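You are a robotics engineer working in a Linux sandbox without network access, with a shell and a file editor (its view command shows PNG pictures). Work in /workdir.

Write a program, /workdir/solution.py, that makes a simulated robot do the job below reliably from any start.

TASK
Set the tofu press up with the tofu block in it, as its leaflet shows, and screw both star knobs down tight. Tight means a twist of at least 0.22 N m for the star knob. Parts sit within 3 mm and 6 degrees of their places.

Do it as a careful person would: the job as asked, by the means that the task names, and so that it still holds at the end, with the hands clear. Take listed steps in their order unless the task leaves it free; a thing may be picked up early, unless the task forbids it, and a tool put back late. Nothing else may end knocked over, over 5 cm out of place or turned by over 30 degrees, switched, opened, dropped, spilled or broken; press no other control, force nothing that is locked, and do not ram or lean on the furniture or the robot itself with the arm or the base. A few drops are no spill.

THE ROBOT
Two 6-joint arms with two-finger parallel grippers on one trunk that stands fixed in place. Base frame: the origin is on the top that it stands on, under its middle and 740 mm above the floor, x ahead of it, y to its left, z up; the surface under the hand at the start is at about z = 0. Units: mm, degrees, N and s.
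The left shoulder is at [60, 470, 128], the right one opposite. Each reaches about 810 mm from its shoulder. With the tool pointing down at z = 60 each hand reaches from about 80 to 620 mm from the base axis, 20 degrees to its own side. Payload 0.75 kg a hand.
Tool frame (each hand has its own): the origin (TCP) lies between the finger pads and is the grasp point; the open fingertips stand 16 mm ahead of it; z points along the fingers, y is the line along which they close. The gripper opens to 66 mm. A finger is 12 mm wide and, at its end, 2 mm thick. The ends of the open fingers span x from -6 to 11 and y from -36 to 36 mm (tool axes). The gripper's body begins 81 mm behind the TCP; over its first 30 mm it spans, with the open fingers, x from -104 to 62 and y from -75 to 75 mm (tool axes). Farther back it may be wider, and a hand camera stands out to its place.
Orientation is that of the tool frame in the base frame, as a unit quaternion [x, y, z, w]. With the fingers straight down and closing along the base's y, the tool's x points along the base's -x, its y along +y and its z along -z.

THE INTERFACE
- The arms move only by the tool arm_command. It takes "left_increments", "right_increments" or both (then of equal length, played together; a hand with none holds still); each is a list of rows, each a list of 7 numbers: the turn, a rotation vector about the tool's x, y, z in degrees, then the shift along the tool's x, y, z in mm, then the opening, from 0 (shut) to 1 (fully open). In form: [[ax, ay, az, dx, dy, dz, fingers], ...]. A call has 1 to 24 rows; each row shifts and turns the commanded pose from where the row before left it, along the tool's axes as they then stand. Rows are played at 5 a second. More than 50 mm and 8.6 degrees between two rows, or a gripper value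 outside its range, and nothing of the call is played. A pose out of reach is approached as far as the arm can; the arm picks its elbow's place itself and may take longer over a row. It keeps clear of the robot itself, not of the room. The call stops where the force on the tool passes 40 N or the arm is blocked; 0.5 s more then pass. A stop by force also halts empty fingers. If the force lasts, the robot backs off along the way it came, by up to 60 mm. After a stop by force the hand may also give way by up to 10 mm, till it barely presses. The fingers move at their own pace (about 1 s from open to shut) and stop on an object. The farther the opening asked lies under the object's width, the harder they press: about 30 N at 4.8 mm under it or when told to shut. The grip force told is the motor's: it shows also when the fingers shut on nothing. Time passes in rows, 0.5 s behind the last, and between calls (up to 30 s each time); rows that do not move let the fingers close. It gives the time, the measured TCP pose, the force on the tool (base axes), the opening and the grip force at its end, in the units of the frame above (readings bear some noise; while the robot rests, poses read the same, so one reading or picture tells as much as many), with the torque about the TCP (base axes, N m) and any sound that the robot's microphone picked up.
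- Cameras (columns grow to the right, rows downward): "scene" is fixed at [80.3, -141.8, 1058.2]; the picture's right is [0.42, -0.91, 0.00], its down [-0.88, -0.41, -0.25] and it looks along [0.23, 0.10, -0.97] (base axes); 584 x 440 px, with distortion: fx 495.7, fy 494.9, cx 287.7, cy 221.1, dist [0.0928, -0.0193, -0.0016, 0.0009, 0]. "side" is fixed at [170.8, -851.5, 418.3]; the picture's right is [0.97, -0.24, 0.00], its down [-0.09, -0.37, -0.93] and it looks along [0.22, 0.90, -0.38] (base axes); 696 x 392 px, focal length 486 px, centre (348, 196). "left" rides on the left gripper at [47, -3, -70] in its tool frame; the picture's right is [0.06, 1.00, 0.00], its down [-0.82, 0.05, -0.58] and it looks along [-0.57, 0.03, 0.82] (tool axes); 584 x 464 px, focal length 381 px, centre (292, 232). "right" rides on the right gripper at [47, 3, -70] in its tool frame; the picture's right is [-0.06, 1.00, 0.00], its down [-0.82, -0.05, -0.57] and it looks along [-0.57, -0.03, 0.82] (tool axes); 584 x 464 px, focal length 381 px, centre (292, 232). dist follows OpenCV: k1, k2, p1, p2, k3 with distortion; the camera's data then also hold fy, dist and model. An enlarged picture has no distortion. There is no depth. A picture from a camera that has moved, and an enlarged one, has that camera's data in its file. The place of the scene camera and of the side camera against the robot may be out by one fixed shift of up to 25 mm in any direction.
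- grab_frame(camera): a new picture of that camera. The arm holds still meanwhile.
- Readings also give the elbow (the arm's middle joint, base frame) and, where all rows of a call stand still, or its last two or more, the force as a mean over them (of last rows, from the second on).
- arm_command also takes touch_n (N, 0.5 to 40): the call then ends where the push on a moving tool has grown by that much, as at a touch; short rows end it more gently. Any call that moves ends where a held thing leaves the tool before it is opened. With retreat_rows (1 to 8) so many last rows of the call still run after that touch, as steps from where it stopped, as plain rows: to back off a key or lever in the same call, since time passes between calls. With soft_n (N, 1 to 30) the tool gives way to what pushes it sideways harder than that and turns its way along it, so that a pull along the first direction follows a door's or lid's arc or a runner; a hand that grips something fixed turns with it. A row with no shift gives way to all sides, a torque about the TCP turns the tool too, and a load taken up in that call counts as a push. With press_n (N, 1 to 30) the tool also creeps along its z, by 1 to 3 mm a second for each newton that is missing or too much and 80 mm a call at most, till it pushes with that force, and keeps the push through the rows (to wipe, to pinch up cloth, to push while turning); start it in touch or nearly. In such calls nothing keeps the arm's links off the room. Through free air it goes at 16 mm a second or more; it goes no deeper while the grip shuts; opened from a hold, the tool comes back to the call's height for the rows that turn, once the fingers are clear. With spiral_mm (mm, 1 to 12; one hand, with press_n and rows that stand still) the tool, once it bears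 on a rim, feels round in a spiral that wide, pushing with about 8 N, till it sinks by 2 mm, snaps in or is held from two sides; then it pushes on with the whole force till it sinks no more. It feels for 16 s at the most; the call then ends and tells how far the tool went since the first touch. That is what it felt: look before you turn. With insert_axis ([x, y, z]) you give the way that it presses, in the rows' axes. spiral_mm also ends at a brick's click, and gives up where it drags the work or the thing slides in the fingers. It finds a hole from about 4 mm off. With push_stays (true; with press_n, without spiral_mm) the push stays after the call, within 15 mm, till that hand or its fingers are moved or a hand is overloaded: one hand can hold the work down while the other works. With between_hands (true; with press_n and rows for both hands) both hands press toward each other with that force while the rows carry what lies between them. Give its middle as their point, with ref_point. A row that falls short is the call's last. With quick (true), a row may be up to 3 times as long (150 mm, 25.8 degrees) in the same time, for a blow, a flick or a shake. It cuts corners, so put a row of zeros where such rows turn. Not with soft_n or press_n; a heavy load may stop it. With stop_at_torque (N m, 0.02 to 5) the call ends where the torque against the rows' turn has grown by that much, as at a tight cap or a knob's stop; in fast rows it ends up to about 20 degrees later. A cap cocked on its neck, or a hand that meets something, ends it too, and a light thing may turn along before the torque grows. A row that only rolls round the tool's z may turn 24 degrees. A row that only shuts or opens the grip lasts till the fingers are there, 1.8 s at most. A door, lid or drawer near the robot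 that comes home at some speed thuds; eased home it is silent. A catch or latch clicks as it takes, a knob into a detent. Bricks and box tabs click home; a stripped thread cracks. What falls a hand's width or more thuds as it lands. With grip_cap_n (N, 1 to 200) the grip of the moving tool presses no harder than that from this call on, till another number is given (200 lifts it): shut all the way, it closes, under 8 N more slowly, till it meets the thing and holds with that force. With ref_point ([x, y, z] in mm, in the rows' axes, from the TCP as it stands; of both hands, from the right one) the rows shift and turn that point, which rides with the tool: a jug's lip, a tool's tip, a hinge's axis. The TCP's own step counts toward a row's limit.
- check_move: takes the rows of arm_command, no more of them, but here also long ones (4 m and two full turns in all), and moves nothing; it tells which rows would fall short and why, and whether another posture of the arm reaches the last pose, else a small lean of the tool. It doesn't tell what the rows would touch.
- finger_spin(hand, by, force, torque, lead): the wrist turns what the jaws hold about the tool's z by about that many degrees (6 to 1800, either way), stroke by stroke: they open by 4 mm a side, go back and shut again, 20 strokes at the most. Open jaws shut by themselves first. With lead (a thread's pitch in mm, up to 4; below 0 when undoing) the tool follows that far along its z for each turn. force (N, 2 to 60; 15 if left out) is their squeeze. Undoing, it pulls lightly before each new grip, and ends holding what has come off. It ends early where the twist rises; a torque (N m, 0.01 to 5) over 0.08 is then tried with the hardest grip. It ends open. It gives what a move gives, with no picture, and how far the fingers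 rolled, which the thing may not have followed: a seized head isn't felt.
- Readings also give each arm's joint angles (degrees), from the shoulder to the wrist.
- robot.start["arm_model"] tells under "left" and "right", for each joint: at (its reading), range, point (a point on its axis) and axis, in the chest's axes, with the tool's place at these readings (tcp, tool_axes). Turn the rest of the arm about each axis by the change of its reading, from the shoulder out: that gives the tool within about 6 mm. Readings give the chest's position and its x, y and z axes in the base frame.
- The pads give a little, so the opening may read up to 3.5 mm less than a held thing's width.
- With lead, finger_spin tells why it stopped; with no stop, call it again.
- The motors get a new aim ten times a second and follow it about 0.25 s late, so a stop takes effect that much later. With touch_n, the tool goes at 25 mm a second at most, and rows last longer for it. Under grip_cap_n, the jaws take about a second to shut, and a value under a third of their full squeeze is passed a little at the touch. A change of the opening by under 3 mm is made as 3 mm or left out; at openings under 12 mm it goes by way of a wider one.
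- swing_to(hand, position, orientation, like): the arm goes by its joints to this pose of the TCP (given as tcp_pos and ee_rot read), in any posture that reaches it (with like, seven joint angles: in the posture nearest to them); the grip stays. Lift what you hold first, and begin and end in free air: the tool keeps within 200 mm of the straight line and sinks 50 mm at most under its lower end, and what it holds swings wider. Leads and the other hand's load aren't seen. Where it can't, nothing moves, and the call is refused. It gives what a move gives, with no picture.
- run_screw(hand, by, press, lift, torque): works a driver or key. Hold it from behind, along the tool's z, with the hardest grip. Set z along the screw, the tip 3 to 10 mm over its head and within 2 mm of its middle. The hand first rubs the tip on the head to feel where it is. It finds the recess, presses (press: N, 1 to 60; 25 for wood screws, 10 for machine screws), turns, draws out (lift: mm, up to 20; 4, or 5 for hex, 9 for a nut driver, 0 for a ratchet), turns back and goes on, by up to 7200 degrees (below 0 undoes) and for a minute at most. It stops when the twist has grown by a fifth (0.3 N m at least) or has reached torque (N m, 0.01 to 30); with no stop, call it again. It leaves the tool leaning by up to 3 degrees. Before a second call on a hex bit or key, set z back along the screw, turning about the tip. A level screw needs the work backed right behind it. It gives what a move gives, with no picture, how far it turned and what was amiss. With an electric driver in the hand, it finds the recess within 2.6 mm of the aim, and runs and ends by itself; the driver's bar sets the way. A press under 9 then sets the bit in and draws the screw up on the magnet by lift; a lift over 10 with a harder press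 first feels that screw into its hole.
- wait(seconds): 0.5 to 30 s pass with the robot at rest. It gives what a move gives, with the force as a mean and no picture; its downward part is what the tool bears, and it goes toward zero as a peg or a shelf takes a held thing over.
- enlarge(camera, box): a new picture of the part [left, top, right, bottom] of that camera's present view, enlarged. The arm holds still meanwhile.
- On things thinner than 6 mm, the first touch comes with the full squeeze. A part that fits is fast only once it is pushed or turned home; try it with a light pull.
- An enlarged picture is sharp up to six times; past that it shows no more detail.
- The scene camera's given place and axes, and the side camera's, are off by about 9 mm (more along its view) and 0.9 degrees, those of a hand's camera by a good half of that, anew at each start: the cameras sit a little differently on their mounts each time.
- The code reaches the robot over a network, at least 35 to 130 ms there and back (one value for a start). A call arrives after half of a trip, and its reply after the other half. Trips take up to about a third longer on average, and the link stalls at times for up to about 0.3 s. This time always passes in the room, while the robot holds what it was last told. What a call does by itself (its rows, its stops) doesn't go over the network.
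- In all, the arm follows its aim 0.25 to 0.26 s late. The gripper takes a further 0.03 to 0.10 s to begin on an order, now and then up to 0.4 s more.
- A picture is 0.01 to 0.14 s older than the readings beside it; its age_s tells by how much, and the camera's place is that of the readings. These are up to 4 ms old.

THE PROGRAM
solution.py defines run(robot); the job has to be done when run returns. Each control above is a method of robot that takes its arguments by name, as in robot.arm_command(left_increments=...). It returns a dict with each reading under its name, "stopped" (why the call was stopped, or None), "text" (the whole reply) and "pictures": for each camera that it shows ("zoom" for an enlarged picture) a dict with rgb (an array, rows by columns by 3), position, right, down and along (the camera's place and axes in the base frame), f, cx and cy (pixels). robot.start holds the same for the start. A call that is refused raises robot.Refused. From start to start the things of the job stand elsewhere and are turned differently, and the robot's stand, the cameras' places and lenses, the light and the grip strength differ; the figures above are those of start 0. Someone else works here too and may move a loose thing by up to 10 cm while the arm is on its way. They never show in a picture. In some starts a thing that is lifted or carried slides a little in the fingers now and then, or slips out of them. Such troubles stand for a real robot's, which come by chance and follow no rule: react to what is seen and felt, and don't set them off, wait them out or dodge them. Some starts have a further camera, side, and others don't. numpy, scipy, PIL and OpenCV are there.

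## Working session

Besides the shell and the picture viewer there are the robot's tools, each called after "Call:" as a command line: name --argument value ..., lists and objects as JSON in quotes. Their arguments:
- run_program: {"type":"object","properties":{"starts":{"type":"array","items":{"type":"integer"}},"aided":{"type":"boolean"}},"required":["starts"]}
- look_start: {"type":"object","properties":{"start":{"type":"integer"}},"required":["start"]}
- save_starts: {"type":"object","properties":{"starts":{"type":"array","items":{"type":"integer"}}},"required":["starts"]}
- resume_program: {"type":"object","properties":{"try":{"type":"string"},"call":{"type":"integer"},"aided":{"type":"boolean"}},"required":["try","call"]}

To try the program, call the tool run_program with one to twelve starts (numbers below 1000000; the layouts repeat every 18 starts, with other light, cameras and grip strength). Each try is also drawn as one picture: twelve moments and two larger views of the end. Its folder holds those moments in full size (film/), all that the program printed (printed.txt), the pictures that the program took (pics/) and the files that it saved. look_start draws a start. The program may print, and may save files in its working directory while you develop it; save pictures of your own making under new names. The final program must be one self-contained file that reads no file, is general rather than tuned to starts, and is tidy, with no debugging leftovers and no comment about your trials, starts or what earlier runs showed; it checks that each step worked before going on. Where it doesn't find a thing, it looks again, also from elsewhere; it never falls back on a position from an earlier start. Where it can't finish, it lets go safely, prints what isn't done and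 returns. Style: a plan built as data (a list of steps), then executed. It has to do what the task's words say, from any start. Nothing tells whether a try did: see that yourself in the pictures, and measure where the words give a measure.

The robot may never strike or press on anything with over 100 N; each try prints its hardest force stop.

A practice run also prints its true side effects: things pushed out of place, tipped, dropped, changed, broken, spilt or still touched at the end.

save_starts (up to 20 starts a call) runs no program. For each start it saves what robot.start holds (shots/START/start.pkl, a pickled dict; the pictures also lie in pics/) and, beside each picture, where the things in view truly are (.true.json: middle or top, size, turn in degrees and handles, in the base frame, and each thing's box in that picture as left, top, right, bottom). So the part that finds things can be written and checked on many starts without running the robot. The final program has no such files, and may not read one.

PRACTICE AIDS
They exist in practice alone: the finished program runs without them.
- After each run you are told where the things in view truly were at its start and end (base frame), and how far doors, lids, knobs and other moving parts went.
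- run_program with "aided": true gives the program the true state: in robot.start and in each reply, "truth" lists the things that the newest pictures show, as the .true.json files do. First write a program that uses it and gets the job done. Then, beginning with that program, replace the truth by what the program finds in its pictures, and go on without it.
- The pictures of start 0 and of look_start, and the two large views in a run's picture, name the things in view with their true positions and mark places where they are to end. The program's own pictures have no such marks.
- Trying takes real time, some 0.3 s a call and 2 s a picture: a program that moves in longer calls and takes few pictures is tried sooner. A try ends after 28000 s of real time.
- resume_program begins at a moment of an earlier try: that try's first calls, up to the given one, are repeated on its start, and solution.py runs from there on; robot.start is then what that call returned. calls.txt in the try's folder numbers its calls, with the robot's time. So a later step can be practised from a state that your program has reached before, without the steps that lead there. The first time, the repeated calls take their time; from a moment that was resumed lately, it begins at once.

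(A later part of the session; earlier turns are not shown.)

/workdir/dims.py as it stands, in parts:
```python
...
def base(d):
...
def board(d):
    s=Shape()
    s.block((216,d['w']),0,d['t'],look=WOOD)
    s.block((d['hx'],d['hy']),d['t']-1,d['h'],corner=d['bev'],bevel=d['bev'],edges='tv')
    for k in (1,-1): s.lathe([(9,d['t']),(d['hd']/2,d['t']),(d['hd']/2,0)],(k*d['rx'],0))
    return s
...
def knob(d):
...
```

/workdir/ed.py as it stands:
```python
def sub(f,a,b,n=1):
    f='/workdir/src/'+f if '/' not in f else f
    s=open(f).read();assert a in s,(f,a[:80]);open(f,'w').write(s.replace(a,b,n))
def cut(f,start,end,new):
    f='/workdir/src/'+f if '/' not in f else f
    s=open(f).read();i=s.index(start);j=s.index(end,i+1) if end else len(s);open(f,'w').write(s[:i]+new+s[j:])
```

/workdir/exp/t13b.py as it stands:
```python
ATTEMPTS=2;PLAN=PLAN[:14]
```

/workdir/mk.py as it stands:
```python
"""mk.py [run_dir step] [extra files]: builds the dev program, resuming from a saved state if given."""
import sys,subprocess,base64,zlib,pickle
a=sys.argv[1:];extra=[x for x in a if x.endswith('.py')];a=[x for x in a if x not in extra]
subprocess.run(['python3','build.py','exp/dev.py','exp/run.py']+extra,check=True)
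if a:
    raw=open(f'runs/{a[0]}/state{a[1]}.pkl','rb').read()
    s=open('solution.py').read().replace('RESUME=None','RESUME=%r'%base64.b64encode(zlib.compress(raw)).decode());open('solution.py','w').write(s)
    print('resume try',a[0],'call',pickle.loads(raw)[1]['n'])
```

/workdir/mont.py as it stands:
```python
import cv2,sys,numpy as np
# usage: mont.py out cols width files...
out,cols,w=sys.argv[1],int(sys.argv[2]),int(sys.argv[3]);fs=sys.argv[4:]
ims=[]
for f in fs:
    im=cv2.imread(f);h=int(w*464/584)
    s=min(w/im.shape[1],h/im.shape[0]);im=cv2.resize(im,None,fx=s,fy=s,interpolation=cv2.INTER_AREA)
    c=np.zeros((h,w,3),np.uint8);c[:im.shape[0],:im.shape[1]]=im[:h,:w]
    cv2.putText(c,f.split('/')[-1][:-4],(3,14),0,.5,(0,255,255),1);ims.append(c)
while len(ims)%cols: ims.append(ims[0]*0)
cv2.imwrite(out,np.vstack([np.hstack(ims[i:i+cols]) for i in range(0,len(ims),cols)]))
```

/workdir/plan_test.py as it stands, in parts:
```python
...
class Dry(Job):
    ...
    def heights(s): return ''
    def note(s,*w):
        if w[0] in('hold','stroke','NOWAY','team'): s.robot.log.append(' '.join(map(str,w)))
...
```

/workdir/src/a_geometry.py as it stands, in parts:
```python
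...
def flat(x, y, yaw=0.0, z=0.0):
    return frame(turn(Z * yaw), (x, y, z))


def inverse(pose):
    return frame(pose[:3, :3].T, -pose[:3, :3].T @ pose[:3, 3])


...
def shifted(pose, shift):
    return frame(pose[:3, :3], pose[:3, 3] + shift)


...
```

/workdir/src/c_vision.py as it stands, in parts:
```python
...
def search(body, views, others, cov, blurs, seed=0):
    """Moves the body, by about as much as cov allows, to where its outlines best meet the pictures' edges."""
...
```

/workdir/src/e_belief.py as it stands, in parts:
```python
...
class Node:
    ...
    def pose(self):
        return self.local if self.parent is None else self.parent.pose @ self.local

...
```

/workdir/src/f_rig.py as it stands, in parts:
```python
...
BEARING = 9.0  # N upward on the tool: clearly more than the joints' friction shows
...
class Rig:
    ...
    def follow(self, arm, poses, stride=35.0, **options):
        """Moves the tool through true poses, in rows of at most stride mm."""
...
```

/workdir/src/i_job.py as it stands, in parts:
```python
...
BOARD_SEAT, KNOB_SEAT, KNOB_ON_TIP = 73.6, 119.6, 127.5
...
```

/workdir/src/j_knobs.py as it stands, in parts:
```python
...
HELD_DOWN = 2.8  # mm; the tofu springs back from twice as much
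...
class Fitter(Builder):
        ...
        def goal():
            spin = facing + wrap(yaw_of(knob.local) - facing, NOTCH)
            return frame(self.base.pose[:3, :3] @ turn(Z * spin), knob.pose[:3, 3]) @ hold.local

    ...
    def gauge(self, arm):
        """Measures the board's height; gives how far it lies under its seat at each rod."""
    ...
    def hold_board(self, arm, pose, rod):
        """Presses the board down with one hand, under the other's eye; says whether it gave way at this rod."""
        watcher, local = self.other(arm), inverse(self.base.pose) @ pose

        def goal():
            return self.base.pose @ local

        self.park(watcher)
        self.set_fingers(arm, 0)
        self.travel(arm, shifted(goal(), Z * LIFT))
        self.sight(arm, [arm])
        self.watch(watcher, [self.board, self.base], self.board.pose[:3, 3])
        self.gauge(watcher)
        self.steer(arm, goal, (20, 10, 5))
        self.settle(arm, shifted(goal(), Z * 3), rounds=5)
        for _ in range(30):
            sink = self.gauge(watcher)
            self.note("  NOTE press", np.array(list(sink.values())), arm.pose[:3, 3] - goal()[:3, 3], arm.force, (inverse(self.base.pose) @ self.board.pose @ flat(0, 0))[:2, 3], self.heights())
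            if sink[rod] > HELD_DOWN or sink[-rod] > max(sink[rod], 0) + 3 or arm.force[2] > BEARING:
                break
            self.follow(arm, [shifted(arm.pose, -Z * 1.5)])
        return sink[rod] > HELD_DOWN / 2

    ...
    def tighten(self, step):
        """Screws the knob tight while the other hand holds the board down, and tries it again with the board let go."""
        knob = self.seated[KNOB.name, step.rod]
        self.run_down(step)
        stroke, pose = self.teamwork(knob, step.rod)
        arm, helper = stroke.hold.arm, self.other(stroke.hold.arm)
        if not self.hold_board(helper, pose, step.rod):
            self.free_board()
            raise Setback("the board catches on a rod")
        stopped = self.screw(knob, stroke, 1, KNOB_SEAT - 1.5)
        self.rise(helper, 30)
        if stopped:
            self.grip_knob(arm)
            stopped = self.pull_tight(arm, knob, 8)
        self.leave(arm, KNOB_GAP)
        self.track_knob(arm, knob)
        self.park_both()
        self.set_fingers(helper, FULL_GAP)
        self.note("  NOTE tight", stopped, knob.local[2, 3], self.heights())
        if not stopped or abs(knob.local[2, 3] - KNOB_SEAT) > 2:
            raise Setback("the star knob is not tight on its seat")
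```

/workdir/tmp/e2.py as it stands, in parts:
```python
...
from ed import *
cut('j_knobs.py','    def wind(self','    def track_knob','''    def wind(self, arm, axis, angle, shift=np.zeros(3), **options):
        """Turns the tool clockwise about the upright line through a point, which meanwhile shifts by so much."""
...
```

```bash
cd /workdir && awk '/== 2/{f=1} f' runs/064_start82/fits.txt | sed 's/  */ /g; s/ rot .*TRUE/ TRUE/' | cut -c1-150 | head -70
```

```text
# == 2 put the draining grid into the pan call 123 cpu 18
fit062 left draining grid ok sh 0.99 n 308 sur 0.9 TRUE-est [ 4. 2. -1.] tilt 0
# hold draining grid left 3.61 [-56.6 0. 19. ] 180.0 lean 0 
fit063 left draining grid BAD sh 0.00 n 174 sur 0.1 TRUE-est [-68. -0. -0.] tilt 0
# Setback: the draining grid is not where it was
fit064 scene base ok sh 0.88 n 517 sur 0.6 TRUE-est [ 2. -0. -2.] tilt 0
fit065 scene pressing board ok sh 0.99 n 148 sur 0.1 TRUE-est [-1. 0. 0.] tilt 0
fit066 scene draining grid BAD sh 0.09 n 264 sur 6.0 TRUE-est [-68. -6. -1.] tilt 0
fit067 scene tofu block ok sh 0.86 n 83 sur 0.1 TRUE-est [ 3. -2. 1.] tilt 0 [98.0, 56.0, 42.0]
fit068 scene star knob ok sh 0.84 n 58 sur 0.1 TRUE-est [ 0. -1. 1.] tilt 0
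fit069 scene star knob ok sh 0.93 n 58 sur 0.0 TRUE-est [-1. 1. 1.] tilt 0
fit070 scene steel collar ok sh 0.81 n 97 sur 0.0 TRUE-est [-1. 0. 1.] tilt 0
fit071 scene steel collar ok sh 0.84 n 99 sur 0.1 TRUE-est [1. 1. 1.] tilt 0
fit072 scene spacer sleeve ok sh 0.94 n 77 sur 0.0 TRUE-est [1. 0. 0.] tilt 0
fit073 scene spacer sleeve ok sh 0.88 n 77 sur 0.0 TRUE-est [-0. 1. -0.] tilt 0
fit074 left draining grid BAD sh 0.37 n 161 sur 53.1 TRUE-est [-30. -6. -1.] tilt 0
fit075 left draining grid BAD sh 0.96 n 186 sur 174.7 TRUE-est [ 1. 0. -1.] tilt 0
# Setback: the draining grid is not where it was
fit076 scene base ok sh 0.86 n 542 sur 0.4 TRUE-est [ 2. -0. -2.] tilt 0
fit077 scene pressing board ok sh 0.99 n 163 sur 0.2 TRUE-est [-1. 0. 1.] tilt 0
fit078 scene tofu block ok sh 0.85 n 93 sur 0.1 TRUE-est [ 3. -2. 0.] tilt 0 [98.0, 56.0, 42.0]
fit079 scene star knob ok sh 0.81 n 59 sur 0.0 TRUE-est [ 0. -1. 1.] tilt 0
fit080 scene star knob ok sh 0.93 n 58 sur 0.0 TRUE-est [-1. 1. 1.] tilt 0
fit081 scene steel collar ok sh 0.81 n 97 sur 0.0 TRUE-est [-1. 0. 1.] tilt 0
fit082 scene steel collar ok sh 0.84 n 99 sur 0.1 TRUE-est [1. 1. 1.] tilt 0
fit083 scene spacer sleeve ok sh 0.95 n 77 sur 0.0 TRUE-est [1. 0. 0.] tilt 0
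fit084 scene spacer sleeve ok sh 0.90 n 77 sur 0.0 TRUE-est [-0. 1. -0.] tilt 0
# candidate draining grid 0.56 [ 4. 242.74] 145
fit085 left draining grid ok sh 0.93 n 240 sur 0.2 TRUE-est [ 2. -0. 0.] tilt 0
fit086 left draining grid ok sh 0.86 n 326 sur 0.3 TRUE-est [3. 1. 0.] tilt 0
# hold draining grid left 4.61 [-56.6 0. 19. ] 0.0 lean -12 
fit087 left draining grid ok sh 0.96 n 296 sur 1.6 TRUE-est [ 3. 0. -1.] tilt 0
# grip draining grid 31.1 200 [-58.65 -0.18 23.21] [-0.5 -0.8 3.8]
fit088 left draining grid ok sh 0.86 n 151 sur 0.1 TRUE-est [ 3. -1. 0.] tilt 1
# load [-58.61 0.05 23.29] 1.5 31.1
# LOST draining grid [ 45.88 223.5 176.29] 0.0 stopped in row 9 (left hand): the held thing left the tool; the commanded pose is now the measured one 
# Setback: the draining grid slipped out of the fingers
fit089 scene base ok sh 0.86 n 542 sur 0.5 TRUE-est [ 2. -0. -2.] tilt 0
fit090 scene pressing board ok sh 0.99 n 164 sur 0.2 TRUE-est [-1. 0. 1.] tilt 0
fit091 scene tofu block ok sh 0.85 n 95 sur 0.1 TRUE-est [ 3. -2. 1.] tilt 0 [98.0, 56.0, 42.0]
fit092 scene star knob ok sh 0.85 n 59 sur 0.0 TRUE-est [ 0. -1. 1.] tilt 0
fit093 scene star knob ok sh 0.93 n 58 sur 0.0 TRUE-est [-1. 1. 1.] tilt 0
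fit094 scene steel collar ok sh 0.81 n 97 sur 0.0 TRUE-est [-1. 0. 1.] tilt 0
fit095 scene steel collar ok sh 0.85 n 99 sur 0.1 TRUE-est [1. 1. 1.] tilt 0
fit096 scene spacer sleeve ok sh 0.95 n 77 sur 0.0 TRUE-est [1. 0. 0.] tilt 0
fit097 scene spacer sleeve ok sh 0.90 n 77 sur 0.0 TRUE-est [-0. 1. -0.] tilt 0
# candidate draining grid 0.57 [ 67. 193.] 165
fit098 scene draining grid ok sh 0.63 n 357 sur 0.4 TRUE-est [ 3. 0. -2.] tilt 0
fit099 left draining grid ok sh 0.96 n 328 sur 0.3 TRUE-est [3. 0. 0.] tilt 0
# hold draining grid left 4.29 [-56.6 0. 19. ] 0.0 lean -12 
fit100 left draining grid ok sh 0.97 n 305 sur 0.4 TRUE-est [ 3. -0. -0.] tilt 0
# grip draining grid 31.1 200 [-59.69 1.41 22.38] [-0.4 0.1 3.5]
fit101 left draining grid ok sh 0.88 n 135 sur 0.2 TRUE-est [ 4. -1. -0.] tilt 1
# load [-59.91 0.04 21.92] 0.8 31.1
# LOST draining grid [111.13 188.18 170.23] 0.0 stopped in row 8 (left hand): the held thing left the tool; the commanded pose is now the measured one
# Setback: the draining grid slipped out of the fingers
fit102 scene base ok sh 0.87 n 544 sur 0.5 TRUE-est [ 2. -0. -2.] tilt 0
fit103 scene pressing board ok sh 0.98 n 165 sur 0.2 TRUE-est [-1. 0. 1.] tilt 0
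fit104 scene tofu block ok sh 0.86 n 96 sur 0.1 TRUE-est [ 3. -2. 1.] tilt 0 [98.0, 56.0, 42.0]
fit105 scene star knob ok sh 0.84 n 58 sur 0.0 TRUE-est [ 0. -1. 1.] tilt 0
fit106 scene star knob ok sh 0.95 n 58 sur 0.0 TRUE-est [-1. 1. 1.] tilt 0
fit107 scene steel collar ok sh 0.80 n 97 sur 0.0 TRUE-est [-0. 0. 0.] tilt 0
fit108 scene steel collar ok sh 0.84 n 99 sur 0.1 TRUE-est [1. 1. 1.] tilt 0
fit109 scene spacer sleeve ok sh 0.94 n 77 sur 0.0 TRUE-est [1. 0. 0.] tilt 0
fit110 scene spacer sleeve ok sh 0.90 n 77 sur 0.0 TRUE-est [-0. 1. -0.] tilt 0
# candidate draining grid 0.96 [148. 199.] 155
fit111 scene draining grid BAD sh 0.42 n 356 sur 0.5 TRUE-est [ 0. -3. 8.] tilt 11
# candidate draining grid 0.54 [130. 205.] 155
fit112 scene draining grid BAD sh 0.43 n 358 sur 0.8 TRUE-est [ 0. -3. 8.] tilt 11
# candidate draining grid 0.52 [166. 193.] 155
```

View /workdir/runs/064_start82/film.png

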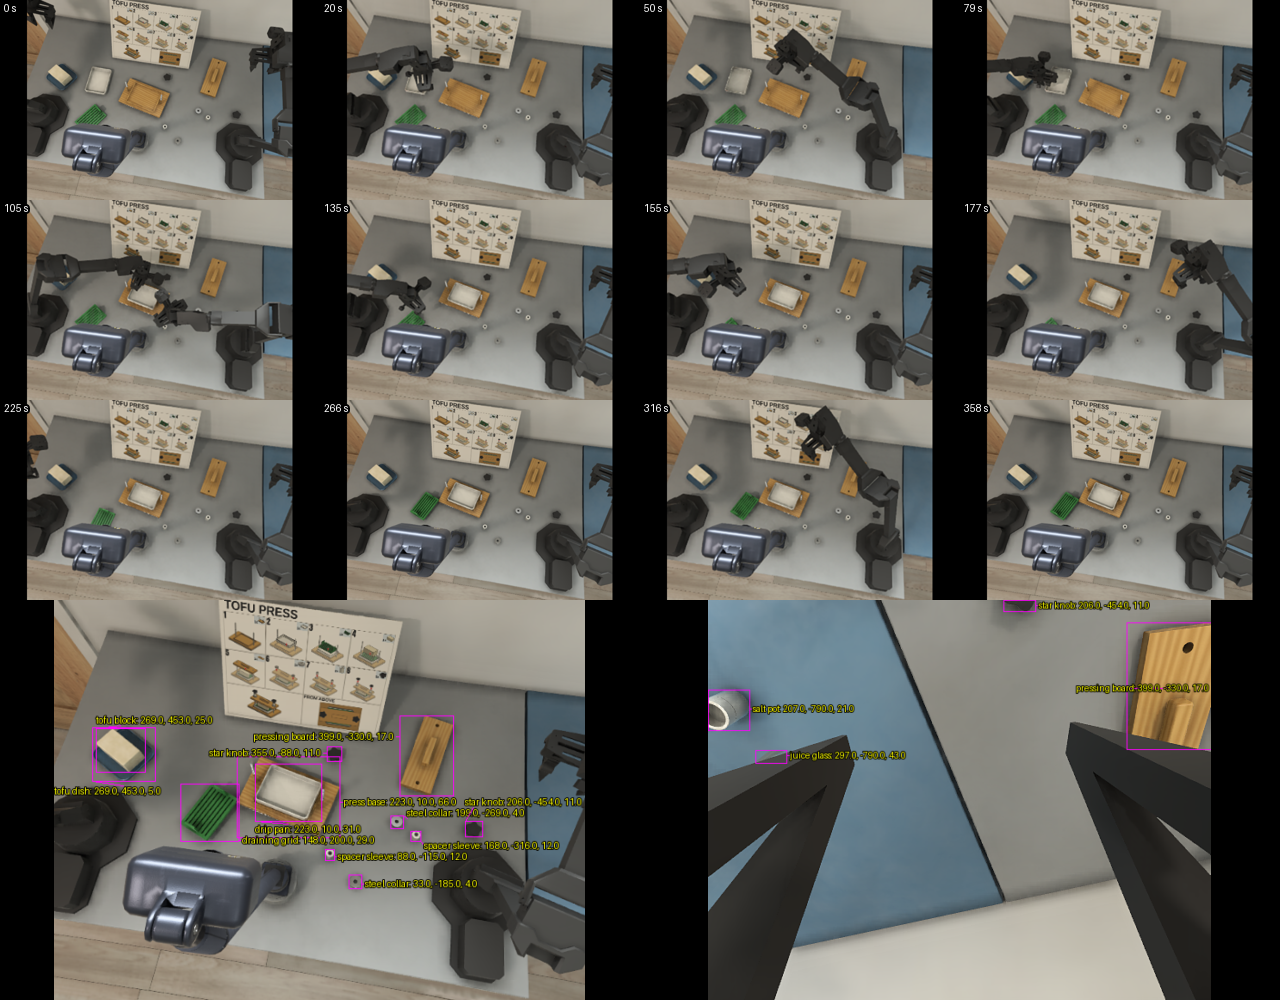

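```bash
cd /workdir && grep -H "LOST" runs/*/fits.txt | sed 's/runs\///; s/\/fits.txt:# *LOST//; s/  */ /g; s/(.* hand): the held.*//' | cut -c1-110; ls -d runs/*/ | wc -l; grep -l "== 9" runs/*/fits.txt | wc -l; grep -n "left the tool" -B6 runs/064_start82/moves.txt | sed 's/  */ /g; s/ j \[[^]]*\]//; s/ | .*gri/ gri/; s/ blo.*//; s/; the comm.*one//' | cut -c1-190
```

```text
029_start37 draining grid [170.96 -55.53 168.66] 0.0 stopped in row 8 
048_start42 drip pan [345.63 241.68 54.18] 0.0 stopped in row 6 
055_start57 steel collar [ 81.39 28.8 100.48] 0.0 stopped in row 5 
055_start58 pressing board [ 467.25 -331. 61.88] 0.0 stopped in row 1 
059_start63 pressing board [ 350.07 -237.81 105.95] 0.0 stopped in row 4 
064_start80 tofu block [394.85 483.63 136.44] 18.7 stopped in row 6 
064_start82 draining grid [ 45.88 223.5 176.29] 0.0 stopped in row 9 
064_start82 draining grid [111.13 188.18 170.23] 0.0 stopped in row 8 
132
50
82-186 f87 l rows 2 d [ 0.9 0.2 -7.6] r [ 0.4 0.2 -0.1] [] -> [ 39.8 216.4 49.5] F [ 0. -0.1 2.6] gap 51.6 gri3,248,19
83-187 f87 l rows 1 d [-0.1 -0.3 -5.6] r [-0.1 0. -0. ] [] -> [ 39.7 216. 44.4] F [0.8 0.4 0.8] gap 51.6 gri3,248,19
84-188 f87 l rows 1 d [ 0.1 0.1 -4.4] r [-0. -0. -0.] [] -> [ 39.7 216.6 39.7] F [ 0. -0.2 2.2] gap 51.6 gri3,248,19
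85-189 f87 l rows 1 d [ 0.1 -0.5 -2.7] r [-0. -0.1 -0.1] [] -> [ 39.6 216.4 36.2] F [-0.3 -0.2 2.6] gap 51.6 gri3,248,19
86-190 f87 l rows 3 d [0. 0. 0.] r [0. 0. 0.] ['grip_cap_n'] -> [ 38.8 216.4 35.5] F [-0.5 -0.8 3.8] gap 31.1 gri3,247,19
87-191 f87 l rows 6 d [-0.8 -0.8 39.8] r [-0.1 -0.1 0.2] [] -> [ 40.6 220.7 68.7] F [-0.9 0. -3.7] gap 31.1 gri5,252,53
88:193 f88 l rows 24 d [ 17.8 -175.7 142.9] r [ 11.5 -1.5 -87.6] [] -> [ 40.5 221.5 176.1] F [ 0.1 -0.4 -3.1] gap 0.0 stopped in row 9 (left hand): the held thing left the tool gri64,194,19
--
101-221 f100 l rows 2 d [ 1.5 -0.3 -8.6] r [ 0.3 0.1 -0.3] [] -> [109.2 179.2 48.9] F [-0.7 -0.3 2.2] gap 52.1 gri64,194,19
102-222 f100 l rows 1 d [ 0.7 0.8 -5.2] r [ 0.2 0.3 -0.3] [] -> [111. 180.3 43.2] F [-0.7 -1.7 1.3] gap 52.1 gri64,194,19
103-223 f100 l rows 1 d [-1.1 -0.4 -3.4] r [-0.2 0. -0. ] [] -> [111.2 179.8 40.3] F [ 0.6 -0.7 2.3] gap 52.1 gri64,194,19
104-224 f100 l rows 1 d [-1.2 0.1 -3.5] r [-0.1 0. 0.5] [] -> [110.9 180.1 36.3] F [-0.4 0.2 1.4] gap 52.1 gri64,194,19
105-225 f100 l rows 3 d [0. 0. 0.] r [0. 0. 0.] ['grip_cap_n'] -> [110.5 181.3 34.7] F [-0.4 0.1 3.5] gap 31.1 gri64,194,19
106-226 f100 l rows 6 d [-0.5 -0.9 39.8] r [-0.1 -0.1 0.2] [] -> [108.7 185.3 66.2] F [ 0.3 -0.9 -2.6] gap 31.1 gri63,199,51
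107:228 f101 l rows 24 d [ 8.3 -162. 127.8] r [ 13.5 0.1 -86.1] [] -> [106.8 185.1 170. ] F [ 0.3 0.3 -1.9] gap 0.0 stopped in row 8 (left hand): the held thing left the tool gri148,200,29
```

```bash
cd /workdir && for s in 75 77; do ./kt 064_start$s 175 | awk '/== 14/{f=1} f' | grep -v "^press" | sed 's/after \[[^]]*\] \[[^]]*\]//; s/open .*//; s/stopped in row \([0-9]*\).*measured on/row\1/; s/ \[[0-9. -]*\] [0-9.-]* boa/ boa/' | head -32; done
```

```text
# == 14 screw the second knob tight call 1038 cpu 114
# stroke right 180.0 lean 12.0
  T180 F -0.03  o3.2 z121.1 boa67 kno120 kno120 
 row5e (35.4 -0.04)(35.4 -0.31)(35.4 -0.27)(35.4 -0.29)(35.4 -0.29)(35.4 -0.33)(35.4 -0.39)(35.4 -0.42)(35.4 -0.46)T40 True -0.46  o1.9 z120.2 boa67 kno120 kno120 
(35.4 -0.1)(35.4 -0.06)(35.4 -0.02)(35.4 -0.07)(35.4 -0.02)(35.4 -0.07)(35.4 -0.06)(35.4 -0.09)tight F 118.83 boa74 kno120 kno120
# Setback: the star knob is not tight on its seat
# stroke right -216.0 lean -0.0
T-216  0.06  o0.8 z119.0 boa74 kno120 kno120 
T-216  0.03  o0.3 z120.0 boa74 kno120 kno121 
# stroke right 216.0 lean 6.00
  T215 F -0.05  o2.3 z121.6 boa67 kno120 kno120 
 row4e (35.4 0.01)(35.4 -0.29)(35.4 -0.38)(35.4 -0.36)(35.4 -0.3)(35.4 -0.61)T204 True -0.61  o1.4 z120.9 boa68 kno120 kno120 
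(35.6 -0.37)(35.6 -0.67)tight True 119.38 boa74 kno120 kno120
# == 15 take the hands away call 1241 cpu 132
# == 14 screw the second knob tight call 1107 cpu 102
# stroke left 144.0 lean 18.00
  T144 F -0.02  o2.8 z121.3 boa68 kno121 kno120 
  T144 F 0.02  o1.4 z120.8 boa67 kno120 kno120 
  T144 F 0.03  o2.0 z120.4 boa67 kno120 kno120 
 row3e (35.3 -0.15)(35.3 -0.23)(35.3 -0.22)(35.3 -0.26)(35.3 -0.24)(35.3 -0.24)(35.3 -0.22)(35.3 -0.3)(35.7 -0.43)(35.7 -0.6)T26 True -0.6  o1.1 z119.9 boa69 kno120 kno120 
(36.4 -0.28)(36.4 -0.48)tight True 117.25 boa74 kno120 kno120
# Setback: the star knob is not tight on its seat
# stroke left -180.0 lean -0.0
T-179  0.03  o0.8 z117.9 boa74 kno120 kno120 
T-180  0.05  o0.3 z119.0 boa74 kno121 kno120 
T-179  0.07  o0.4 z120.0 boa74 kno122 kno120 
# stroke left 108.0 lean 18.00
  T108 F -0.02  o2.4 z121.4 boa68 kno121 kno120 
  T108 F -0.09  o1.6 z120.9 boa68 kno121 kno120 
  T108 F -0.07  o1.4 z120.4 boa67 kno120 kno120 
  T108 F -0.1  o2.3 z120.3 boa67 kno120 kno120 
 row15e (35.7 -0.07)(35.3 -0.26)(35.3 -0.26)(35.3 -0.27)(35.3 -0.24)(35.3 -0.28)(35.3 -0.45)(35.7 -0.5)T110 True -0.5  o2.6 z120.0 boa69 kno120 kno120 
(36.0 -0.22)(36.0 -0.52)tight True 118.78 boa74 kno120 kno120
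# == 15 take the hands away call 1356 cpu 122
```

```bash
cd /workdir && grep -H "hold draining" runs/0[2-6]*/fits.txt | sed 's/runs\///; s/\/fits.txt:# hold draining grid//; s/  */ /g; s/\[ /[/; s/_start/\//' | awk '{k=$4 $6 $7" lean "$9; n[k]++; w[k]=w[k]" "$1} END{for(k in n) print n[k], k, substr(w[k],1,70)}' | sort -k2; grep -B8 -A2 LOST runs/029_start37/fits.txt | sed 's/  */ /g; s/ rot .*TRUE/ TRUE/' | cut -c1-130; python3 mont.py tmp/m.png 3 480 runs/064_start82/fit08[78].jpg runs/064_start82/fit101.jpg
```

```text
35 [-56.619.] lean lean  029/37 029/37 029/37 029/37 029/37 048/39 048/41 051/38 051/39 051/45
1 [-56.621.] lean lean  048/38
31 [56.619.] lean lean  029/34 029/35 029/36 029/37 048/38 048/40 048/42 048/43 051/40 051/44
# down [ 0.97 -0.12 0.16] [-0.7 -4.5 3.3] 1.9
# down [1.13 1.99 0.24] [-0.3 -2.2 12.8] 4.0
fit098 right draining grid ok sh 0.95 n 300 sur 0.2 TRUE-est [-10. -2. 0.] tilt 0
# hold draining grid right 3.58 [-56.6 0. 19. ] 0.0 lean -12 
fit099 right draining grid ok sh 0.94 n 290 sur 0.4 TRUE-est [-9. -2. -0.] tilt 0
# grip draining grid 31.1 200 [-60.48 0.17 23.34] [1.1 0.9 5.3]
fit100 right draining grid ok sh 0.86 n 125 sur 0.3 TRUE-est [-9. -2. -0.] tilt 1
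# load [-60.76 -0.29 22.61] 1.5 31.1
# LOST draining grid [170.96 -55.53 168.66] 0.0 stopped in row 8 (right hand): the held thing left the tool; the commanded pose is
# Setback: the draining grid slipped out of the fingers
fit101 scene base ok sh 0.79 n 593 sur 0.1 TRUE-est [-10. -1. -1.] tilt 0
```

View /workdir/tmp/m.png

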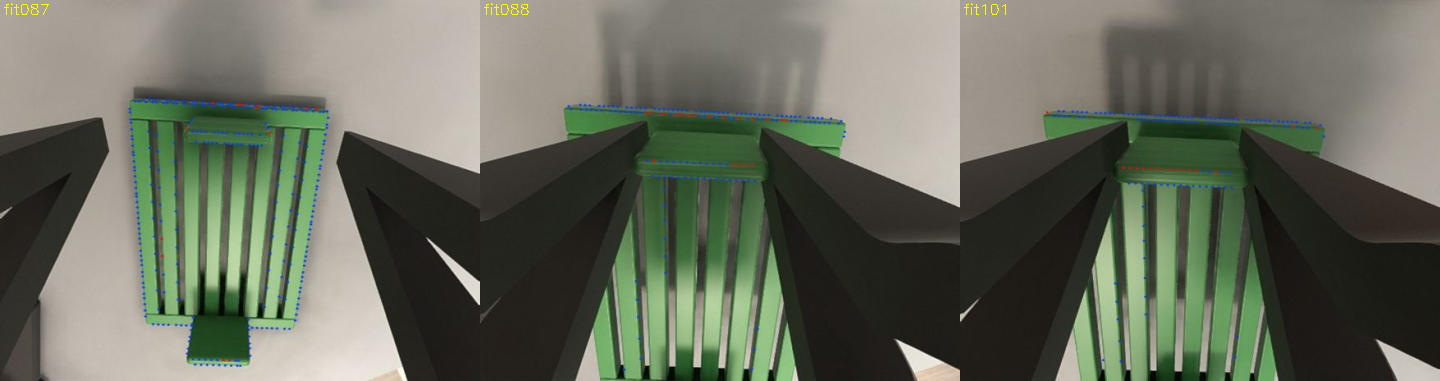

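```bash
cd /workdir && python3 - <<'E'
import glob,re,collections
d=collections.defaultdict(list)
for f in sorted(glob.glob('runs/0[2-6]*/fits.txt')):
    L=open(f).read().split('\n')
    for i,l in enumerate(L):
        m=re.search(r'# hold draining grid (\w+) [\d.]+ \[ *(-?[\d.]+) +[\d.]+ +([\d.]+) *\] ([\d.]+) lean (-?\d+)',l)
        if m:
            x,z,fa,le=map(float,m.groups()[1:]);kind=('in' if (x<0)==(fa==0) else 'out') if fa in(0,180) else 'flat%d'%z
            rest=[]
            for k in L[i+1:]:
                if '# hold' in k or '# ==' in k: break
                rest.append(k)
            loads=[re.search(r'\[ *(\S+) +(\S+) +([^\] ]+) *\] (\S+)',k).groups() for k in rest if '# load' in k]
            if loads: d[kind,le].append(('LOST ' if any('LOST' in k for k in rest) else '')+'%.0f/%.0f'%(abs(float(loads[0][0])),float(loads[-1][3])))
for k in sorted(d): print(k,len(d[k]),' '.join(d[k]))
E
grep -n "left the tool" -B1 runs/029_start37/moves.txt | cut -c1-220
```

```text
grep: runs/029_start37/moves.txt: No such file or directory
```

```bash
cd /workdir && python3 - <<'E'
import glob,re,collections
d=collections.defaultdict(list)
for f in sorted(glob.glob('runs/0[2-6]*/fits.txt')):
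    L=open(f).read().split('\n')
    for i,l in enumerate(L):
        if l.startswith('# hold draining grid'):
            w=l.replace('[',' ').replace(']',' ').split()
            x,z,fa,le=float(w[6]),float(w[8]),float(w[9]),float(w[11]);kind=('in' if (x<0)==(fa==0) else 'out') if fa in(0,180) else 'flat%d'%z
            rest=[]
            for k in L[i+1:]:
                if '# hold' in k or '# ==' in k: break
                rest.append(k)
            loads=[k.replace('[',' ').replace(']',' ').split()[2:] for k in rest if '# load' in k]
            if loads: d[kind,le].append(('LOST' if any('LOST' in k for k in rest) else '')+'%.0f/%.0f'%(abs(float(loads[0][0])),float(loads[-1][3])))
for k in sorted(d): print(k,len(d[k]),' '.join(d[k][:14]))
E
```

```text
(no output)
```

```bash
cd /workdir && grep -m3 -n "hold drain\|load" runs/064_start81/fits.txt | cat -A | cut -c1-120; python3 - <<'E'
import glob,re,collections
d=collections.defaultdict(list)
for f in sorted(glob.glob('runs/0[2-6]*/fits.txt')):
    L=[' '.join(l.split()) for l in open(f)]
    for i,l in enumerate(L):
        if l.startswith('# hold draining grid'):
            w=l.replace('[',' ').replace(']',' ').split()
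            x,z,fa,le=float(w[6]),float(w[8]),float(w[9]),float(w[11]);kind=('in' if (x<0)==(fa==0) else 'out') if fa in(0,180) else 'flat%d'%z
            rest=[]
            for k in L[i+1:]:
                if '# hold' in k or '# ==' in k: break
                rest.append(k)
            loads=[k.replace('[',' ').replace(']',' ').split()[2:] for k in rest if '# load' in k]
            if loads: d[kind,le].append(('LOST' if any('LOST' in k for k in rest) else '')+'%.0f/%.0f'%(abs(float(loads[0][0])),float(loads[-1][3])))
for k in sorted(d): print(k,len(d[k]),' '.join(d[k][:14]))
E
```

```text
64:#   load [-38.04  50.29  23.02] 1.7 2.1$
69:#   load [-37.41  50.02  26.83] 3.7 2.1$
74:#   load [-37.37  50.04  26.58] 0.2 2.1$
('flat21', 18.0) 1 7/1
('in', -12.0) 40 60/0 60/0 60/0 60/0 61/6 LOST61/2 60/0 60/0 60/1 59/1 62/0 61/0 59/1 60/0
('in', 0.0) 4 57/0 57/0 57/0 56/0
('in', 6.0) 1 54/0
('out', 0.0) 16 57/0 56/0 58/0 56/0 58/0 57/0 58/1 57/0 57/0 57/1 58/0 57/0 56/1 57/0
('out', 6.0) 2 59/0 58/0
```

```bash
cd /workdir && grep "CONFIRM pressing\|NOTE seen" runs/064_start80/fits.txt | tail -4 | sed 's/  */ /g'; ./kt 064_start80 175 | awk '/== 13/{f=1} /== 14/{f=0} f' | awk '/^press/{l=$0;next}{if(l)print l;l="";print}' | sed 's/after \[[^]]*\] \[[^]]*\]//; s/open .*//' | cut -c1-150; grep -n "gap \(20\|19\)\." runs/064_start80/moves.txt | awk -F: '$1>400' | sed 's/  */ /g; s/ r \[[^]]*\]//; s/ j \[[^]]*\]//; s/pan.*boa/boa/; s/^[0-9]*://; s/ f[0-9]* / /; s/rows . //; s/ \[\] / /; s/gap [^ ]* //' | cut -c1-110 | head -24
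```

```text
# NOTE seen [ 0.11 -0.23 0.19 0.22 -0.67 -2.87]
# NOTE seen [-0.15 0.05 -0.15 -0.44 -1.05 -0.15]
# NOTE seen [ 0.29 -0.01 0.22 0.19 0.68 -1.12]
# CONFIRM pressing board 2 [1. 1.41 0.18 0.08] [ 0.65 -0.34]
# == 13 screw the first knob tight call 967 cpu 70
press [-0.32 -0.19] [-0.54 -1.99 -0.5] [-1.3 0.9 9.5] [-0.04 0.35] boa74 kno121 kno121
# Setback: the board catches on a rod
press [-0.44 -0.09] [0.23 -0.61 -0.38] [-1.8 1.3 9.8] [0.2 0.31] boa74 kno121 kno121
# Setback: the board catches on a rod
press [-0.35 -0.23] [0.39 -2.44 -0.58] [2.3 -1.2 9.5] [-0.01 1.24] boa74 kno121 kno121
# Setback: the board catches on a rod
press [3.87 4.42] [-0.76 -0.09 -4.5] [0.7 -0.8 4.1] [-0.07 0.89] boa70 kno121 kno121
# stroke right 180.0 lean 6.0
  T179 F -0.03  o3.3 z121.0 [337.15 58.74] -87.1 boa67 kno121 kno120 
 stopped in row 8 (right hand): the torque grew by the amount asked; the commanded pose is now the measured one (35.3 -0.07)(35.3 -0.3)(35.3 -0.28)(35
(35.8 -0.34)(35.8 -0.6)tight True 119.07 boa74 kno121 kno120
1013 l d [0. 0. 0.] -> [337. 65.4 113.6] F [ 0. 0.7 -0.2] | bas335,61,66/-87 boa334,60,91
1014 l d [-3.6 -0.5 2.1] -> [336.1 64.9 113.6] F [ 1.8 -2.2 1.3] | bas335,61,66/-87 boa334,60,91
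1015 l d [-1.9 -0. 1.4] -> [335.4 65.3 113.4] F [ 2.2 -1.6 0.3] | bas335,61,66/-87 boa334,60,91
1016 l d [-1.4 -0.3 1.6] -> [334.9 66.6 111.6] F [ 5.1 -5.8 0.7] | bas335,61,66/-87 boa333,60,91
1017 l d [-1. -1.2 2.8] -> [334.8 66.8 111.7] F [ 3.9 -1.3 -1.8] | bas335,61,66/-87 boa333,60,91
1018 l d [-0.9 -1.3 2.8] -> [334.8 66.9 111.9] F [ 3.4 -1.3 -2.5] | bas335,61,66/-87 boa333,60,91
1019 l d [ 5.6 -1.7 3.8] -> [335.2 63.5 118.6] F [-0.5 1.9 -2. ] | bas335,61,66/-87 boa333,60,91
1020 l d [ 3.6 1.2 -2. ] -> [335.7 63.5 119.2] F [-1.9 2. -0.6] | bas335,61,66/-87 boa334,60,91
1021 l d [ 3.3 1.2 -2.5] -> [337.6 63.4 120.6] F [-3.7 2.6 -1.1] | bas335,61,66/-87 boa334,60,91
1022 l d [ 2. 1.3 -3.4] -> [337.8 63.3 120.7] F [-2.8 3.8 0.2] | bas335,61,66/-87 boa334,60,91
1023 l d [ 1.8 1.4 -3.5] -> [338.3 63.6 118.6] F [-3.8 3.6 0.6] | bas335,61,66/-87 boa334,60,91
1024 l d [-4.9 1.3 -3. ] -> [337.8 65.4 113.3] F [ 1.7 -2.7 0.8] | bas335,61,66/-87 boa335,60,91
1025 l d [-3. -0.4 1.6] -> [337.8 66.8 111.3] F [ 2.9 -3.1 0.1] | bas335,61,66/-87 boa335,60,91
1026 l d [-3. -1.3 3. ] -> [335.6 66.7 110.8] F [ 4.5 -5.3 1.4] | bas335,61,66/-87 boa334,60,91
1027 l d [-1.5 -1.3 3.4] -> [335.3 67.2 110.6] F [ 3. -1.8 -1.1] | bas335,61,66/-87 boa334,60,91
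1028 l d [-1.3 -1.6 3.5] -> [335. 66.1 113.8] F [ 4.1 -4. -1.1] | bas335,61,66/-87 boa334,60,91
1029 l d [ 5.4 -0.9 1.9] -> [335.3 64. 118. ] F [-1.5 1.4 -1.8] | bas335,61,66/-87 boa334,60,91
1030 l d [ 3.6 0.8 -1.6] -> [337.4 64.9 118.4] F [-1.5 0.6 -1.6] | bas335,61,66/-87 boa334,60,91
1031 l d [ 2.1 0.2 -1.9] -> [338.2 63.5 123. ] F [-4.6 4.9 -1.3] | bas335,61,66/-87 boa334,60,91
1032 l d [ 1.5 1.2 -5.1] -> [338.6 63.5 120.4] F [-3.6 3.1 1.1] | bas335,61,66/-87 boa335,60,91
1033 l d [ 1.3 1.2 -3.3] -> [339.2 63.1 118.4] F [-2.7 2. 1.8] | bas335,61,66/-87 boa335,60,91
1034 l d [-2.3 2. -2.8] -> [338.9 63.3 116.6] F [-1. -1.2 1.9] | bas335,61,66/-87 boa335,60,91
1035 l d [-1.4 1.2 -0.7] -> [338.7 65. 114.4] F [ 0.5 -2.1 1.5] | bas335,61,66/-87 boa335,60,91
1036 l d [-1.2 0.1 0.9] -> [338.4 66.2 113.1] F [ 0.1 -1.7 1.8] | bas335,61,66/-87 boa335,60,91
```

```bash
cd /workdir && python3 - <<'E'
from ed import *
sub('j_knobs.py','''says whether it gave way at this rod."""''','''says whether it gave way at this rod.

        While both its ends rest on the shoulders under the rods' threads, the fingertips drag it to and fro.
        """''')
cut('j_knobs.py','        for _ in range(30):\n            sink = self.gauge','        return sink[rod] >','''        drags = itertools.cycle([2.5] * 3 + [-2.5] * 6 + [2.5] * 3)
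        for _ in range(45):
            sink = self.gauge(watcher)
            self.note("  NOTE press", np.array(list(sink.values())), arm.pose[:3, 3] - goal()[:3, 3], arm.force, (inverse(self.base.pose) @ self.board.pose @ flat(0, 0))[:2, 3], self.heights())
            bears = arm.force[2] > BEARING - 3
            if sink[rod] > HELD_DOWN or sink[-rod] > max(sink[rod], 0) + 3 or (bears and sink[rod] > HELD_DOWN / 2):
                break
            self.follow(arm, [shifted(arm.pose, self.base.pose[:3, 0] * next(drags) if bears else -Z * 1.5)])
''')
sub('j_knobs.py','if not stopped or abs(knob.local[2, 3] - KNOB_SEAT) > 2:','if not stopped or knob.local[2, 3] > KNOB_SEAT + 2:')
E
python3 mk.py 064_start80 13 exp/t13b.py
```

```text
resume try 064_start80 call 967
```

Call:
resume_program --try "064_start80" --call 967 --aided true

```text
start 80: the program ran to its end; ended at 1388 s after 311 calls; force stops 0; side effects: none; picture: runs/065_start80/film.png
truly, at the start (base frame, mm): press base middle [335.0, 62.0, 66.0], turned -86.0 degrees; drip pan middle [377.0, 301.0, 11.0], turned -54.0 degrees; draining grid middle [155.0, 258.0, 19.0], turned -3.0 degrees; tofu block middle [392.0, 486.0, 25.0], turned -91.0 degrees; pressing board middle [508.0, -257.0, 17.0], turned 179.0 degrees; steel collar middle [205.0, 135.0, 4.0], turned 21.0 degrees; spacer sleeve middle [276.0, -262.0, 12.0], turned -111.0 degrees; steel collar middle [185.0, 67.0, 4.0], turned 135.0 degrees; spacer sleeve middle [301.0, -164.0, 12.0], turned 85.0 degrees; star knob middle [182.0, -150.0, 11.0], turned -116.0 degrees; star knob middle [361.0, -134.0, 11.0], turned 137.0 degrees; tofu press leaflet middle [621.0, 33.0, 133.0], turned -87.0 degrees
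truly, at the end (base frame, mm): press base middle [335.0, 61.0, 66.0], turned -87.0 degrees; drip pan middle [336.0, 62.0, 31.0], turned -86.0 degrees; draining grid middle [334.0, 62.0, 43.0], turned -86.0 degrees; tofu block middle [335.0, 62.0, 53.0], turned 93.0 degrees; pressing board middle [336.0, 60.0, 91.0], turned -87.0 degrees; steel collar middle [330.0, 151.0, 92.0], turned 132.0 degrees; spacer sleeve middle [330.0, 151.0, 108.0], turned -62.0 degrees; steel collar middle [341.0, -28.0, 92.0], turned 116.0 degrees; spacer sleeve middle [341.0, -28.0, 108.0], turned 80.0 degrees; star knob middle [329.0, 151.0, 131.0], turned 140.0 degrees; star knob middle [340.0, -29.0, 131.0], turned -5.0 degrees; tofu dish middle [392.0, 486.0, 5.0], turned -91.0 degrees; salt pot middle [307.0, -740.0, 21.0], turned -90.0 degrees; juice glass middle [397.0, -740.0, 43.0], turned -90.0 degrees; pepper shaker middle [237.0, -840.0, 31.0], turned -90.0 degrees
```

```bash
cd /workdir && ./kt 065_start80 150 | sed 's/ kno.*//' | head -50
```

```text
# == 13 screw the first
press [-0.76 -0.42] [-0.28 0.59 3.09] [-1.4 0.5 0.2] [0.51 -0.08] boa74
press [-0.76 -0.91] [-0.11 0.67 3.06] [-0.2 -0.8 1.2] [0.41 -0.01] boa74
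press [-0.55 -0.62] [-0.03 0.92 2.66] [-1.3 0.4 1.6] [0.31 0.07] boa74
press [-0.41 -0.34] [0.18 0.73 1.24] [0. 0.3 0.9] [0.18 0.14] boa74
press [-0.38 -0.19] [0.64 0.99 0.13] [-0.2 0.5 1.6] [0.08 0.21] boa74
press [-0.31 -0.08] [0.9 0.72 -0.17] [1.2 0. 3.3] [-0.01 0.29] boa74
press [-0.26 0.05] [0.93 0.15 -0.48] [0.6 -0.2 3.1] [-0.1 0.35] boa74
press [-0.31 0.07] [0.86 -0.39 -0.58] [0.6 -0.6 5.4] [-0.13 0.4] boa74
press [-0.26 0.15] [0.77 -1.09 -0.3] [-0.4 0.9 8.6] [-0.16 0.45] boa74
press [-0.25 0.24] [1.01 -1.44 -0.53] [-3.2 1.6 8.9] [-0.21 0.46] boa74
press [-0.33 -0.32] [1.51 -4.08 -0.51] [-2.1 2.6 7.5] [-0.16 0.48] boa74
press [-0.25 -0.21] [1.29 -6.22 -0.51] [-2.6 2.9 7.] [-0.14 0.45] boa74
press [-0.27 -0.21] [1.63 -6.5 -0.5] [0.2 0.3 7.5] [-0.14 0.46] boa74
press [-0.3 -0.16] [0.82 -6. -0.62] [3.2 -3.2 10.8] [-0.12 0.4] boa74
press [-0.28 -0.12] [1.82 -3.45 -0.53] [3.3 -2.6 9.4] [-0.12 0.44] boa74
press [-0.26 -0.04] [2.03 -1.17 -0.74] [4.3 -2.3 8.6] [-0.14 0.46] boa74
press [-0.31 -0.09] [2.17 1.23 -0.64] [3. -3.2 9.8] [-0.15 0.45] boa74
press [-0.27 -0.01] [1.71 3.43 -0.66] [3.4 -2.1 9.9] [-0.16 0.44] boa74
press [-0.27 0.02] [1.83 3.66 -0.65] [0.9 -0.1 8.2] [-0.18 0.42] boa74
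press [-0.26 0.04] [1.54 3.52 -0.66] [-1.4 0.9 8.3] [-0.2 0.4] boa74
press [-0.3 0.02] [0.9 1.23 -0.53] [-2.6 3.1 7.5] [-0.2 0.35] boa74
press [-0.32 -0.02] [1.84 -1.28 -0.52] [-3.2 1.9 6.3] [-0.18 0.4] boa74
press [-0.27 0.09] [0.87 -3.33 -0.41] [-3.5 2.8 7.7] [-0.18 0.39] boa74
press [-0.28 0.06] [1.18 -5.08 -0.31] [-4.1 2.1 6.9] [-0.19 0.39] boa74
press [-0.36 -0.24] [1.06 -5.4 -0.31] [-2.1 2.4 7.1] [-0.16 0.39] boa74
press [-0.33 -0.16] [1.13 -5.28 -0.4] [2.1 -1.5 8.7] [-0.14 0.39] boa74
press [-0.35 -0.17] [1.91 -3.19 -0.52] [3.2 -2.4 9.4] [-0.13 0.45] boa74
press [-0.33 -0.09] [2. -1.44 -0.63] [3.7 -2.7 9.1] [-0.13 0.45] boa74
press [-0.36 0.15] [2.14 1.27 -0.64] [3.9 -1.6 11.4] [-0.16 0.44] boa74
press [-0.37 0.19] [1.96 3.38 -0.86] [3.7 -2.5 9.2] [-0.18 0.44] boa74
press [-0.27 0.29] [1.92 3.57 -0.86] [0.9 -0.7 8.9] [-0.25 0.47] boa74
press [-0.25 0.33] [1.07 2.89 -0.45] [-2.4 1.3 7.6] [-0.28 0.48] boa74
press [-0.25 0.28] [1.57 1.27 -0.54] [-3.3 2.1 7.5] [-0.31 0.52] boa74
press [-0.2 0.08] [1.37 -1.31 -0.63] [-2.8 1. 7.2] [-0.29 0.53] boa74
press [-0.18 0.09] [0.54 -3.85 -0.52] [-3. 2.1 7.8] [-0.26 0.53] boa74
press [-0.19 0.04] [0.53 -5.98 -0.52] [-3.5 2.3 7.7] [-0.25 0.55] boa74
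press [-0.21 0.02] [1.23 -6.56 -0.51] [-2.6 1.4 8.1] [-0.24 0.58] boa74
press [-0.19 0.02] [1.45 -6.16 -0.62] [3.3 -2. 9.2] [-0.26 0.6] boa74
press [-0.12 0.12] [1.3 -3.36 -0.73] [3.7 -3.1 11.3] [-0.29 0.61] boa74
press [-0.14 0.09] [1.34 -1.23 -0.55] [3.5 -2.2 10.] [-0.29 0.61] boa74
press [-0.15 0.07] [2.16 1.6 -0.86] [4.5 -2.1 8.8] [-0.29 0.63] boa74
press [-0.13 0.15] [0.96 3.43 -0.78] [2.4 -2.7 9.2] [-0.3 0.62] boa74
press [-0.15 0.08] [0.94 3.53 -0.78] [0. -0.1 8.7] [-0.29 0.62] boa74
press [-0.17 0.09] [1.15 3.62 -0.66] [-2.8 1.9 8.2] [-0.28 0.63] boa74
press [-0.18 0.08] [0.45 1.9 -0.54] [-2.3 1. 6.9] [-0.27 0.6] boa74
# Setback: the board catches on a rod
press [-0.68 -0.9] [-0.21 -0.59 2.93] [-0.6 0.4 1.] [0.3 -0.38] boa74
press [-0.71 -1.1] [-0.82 -0.92 2.74] [0.1 0.1 1.8] [0.37 -0.4] boa74
press [-0.57 -0.89] [-0.96 -0.2 1.63] [-0.3 0.8 1.2] [0.37 -0.41] boa74
```

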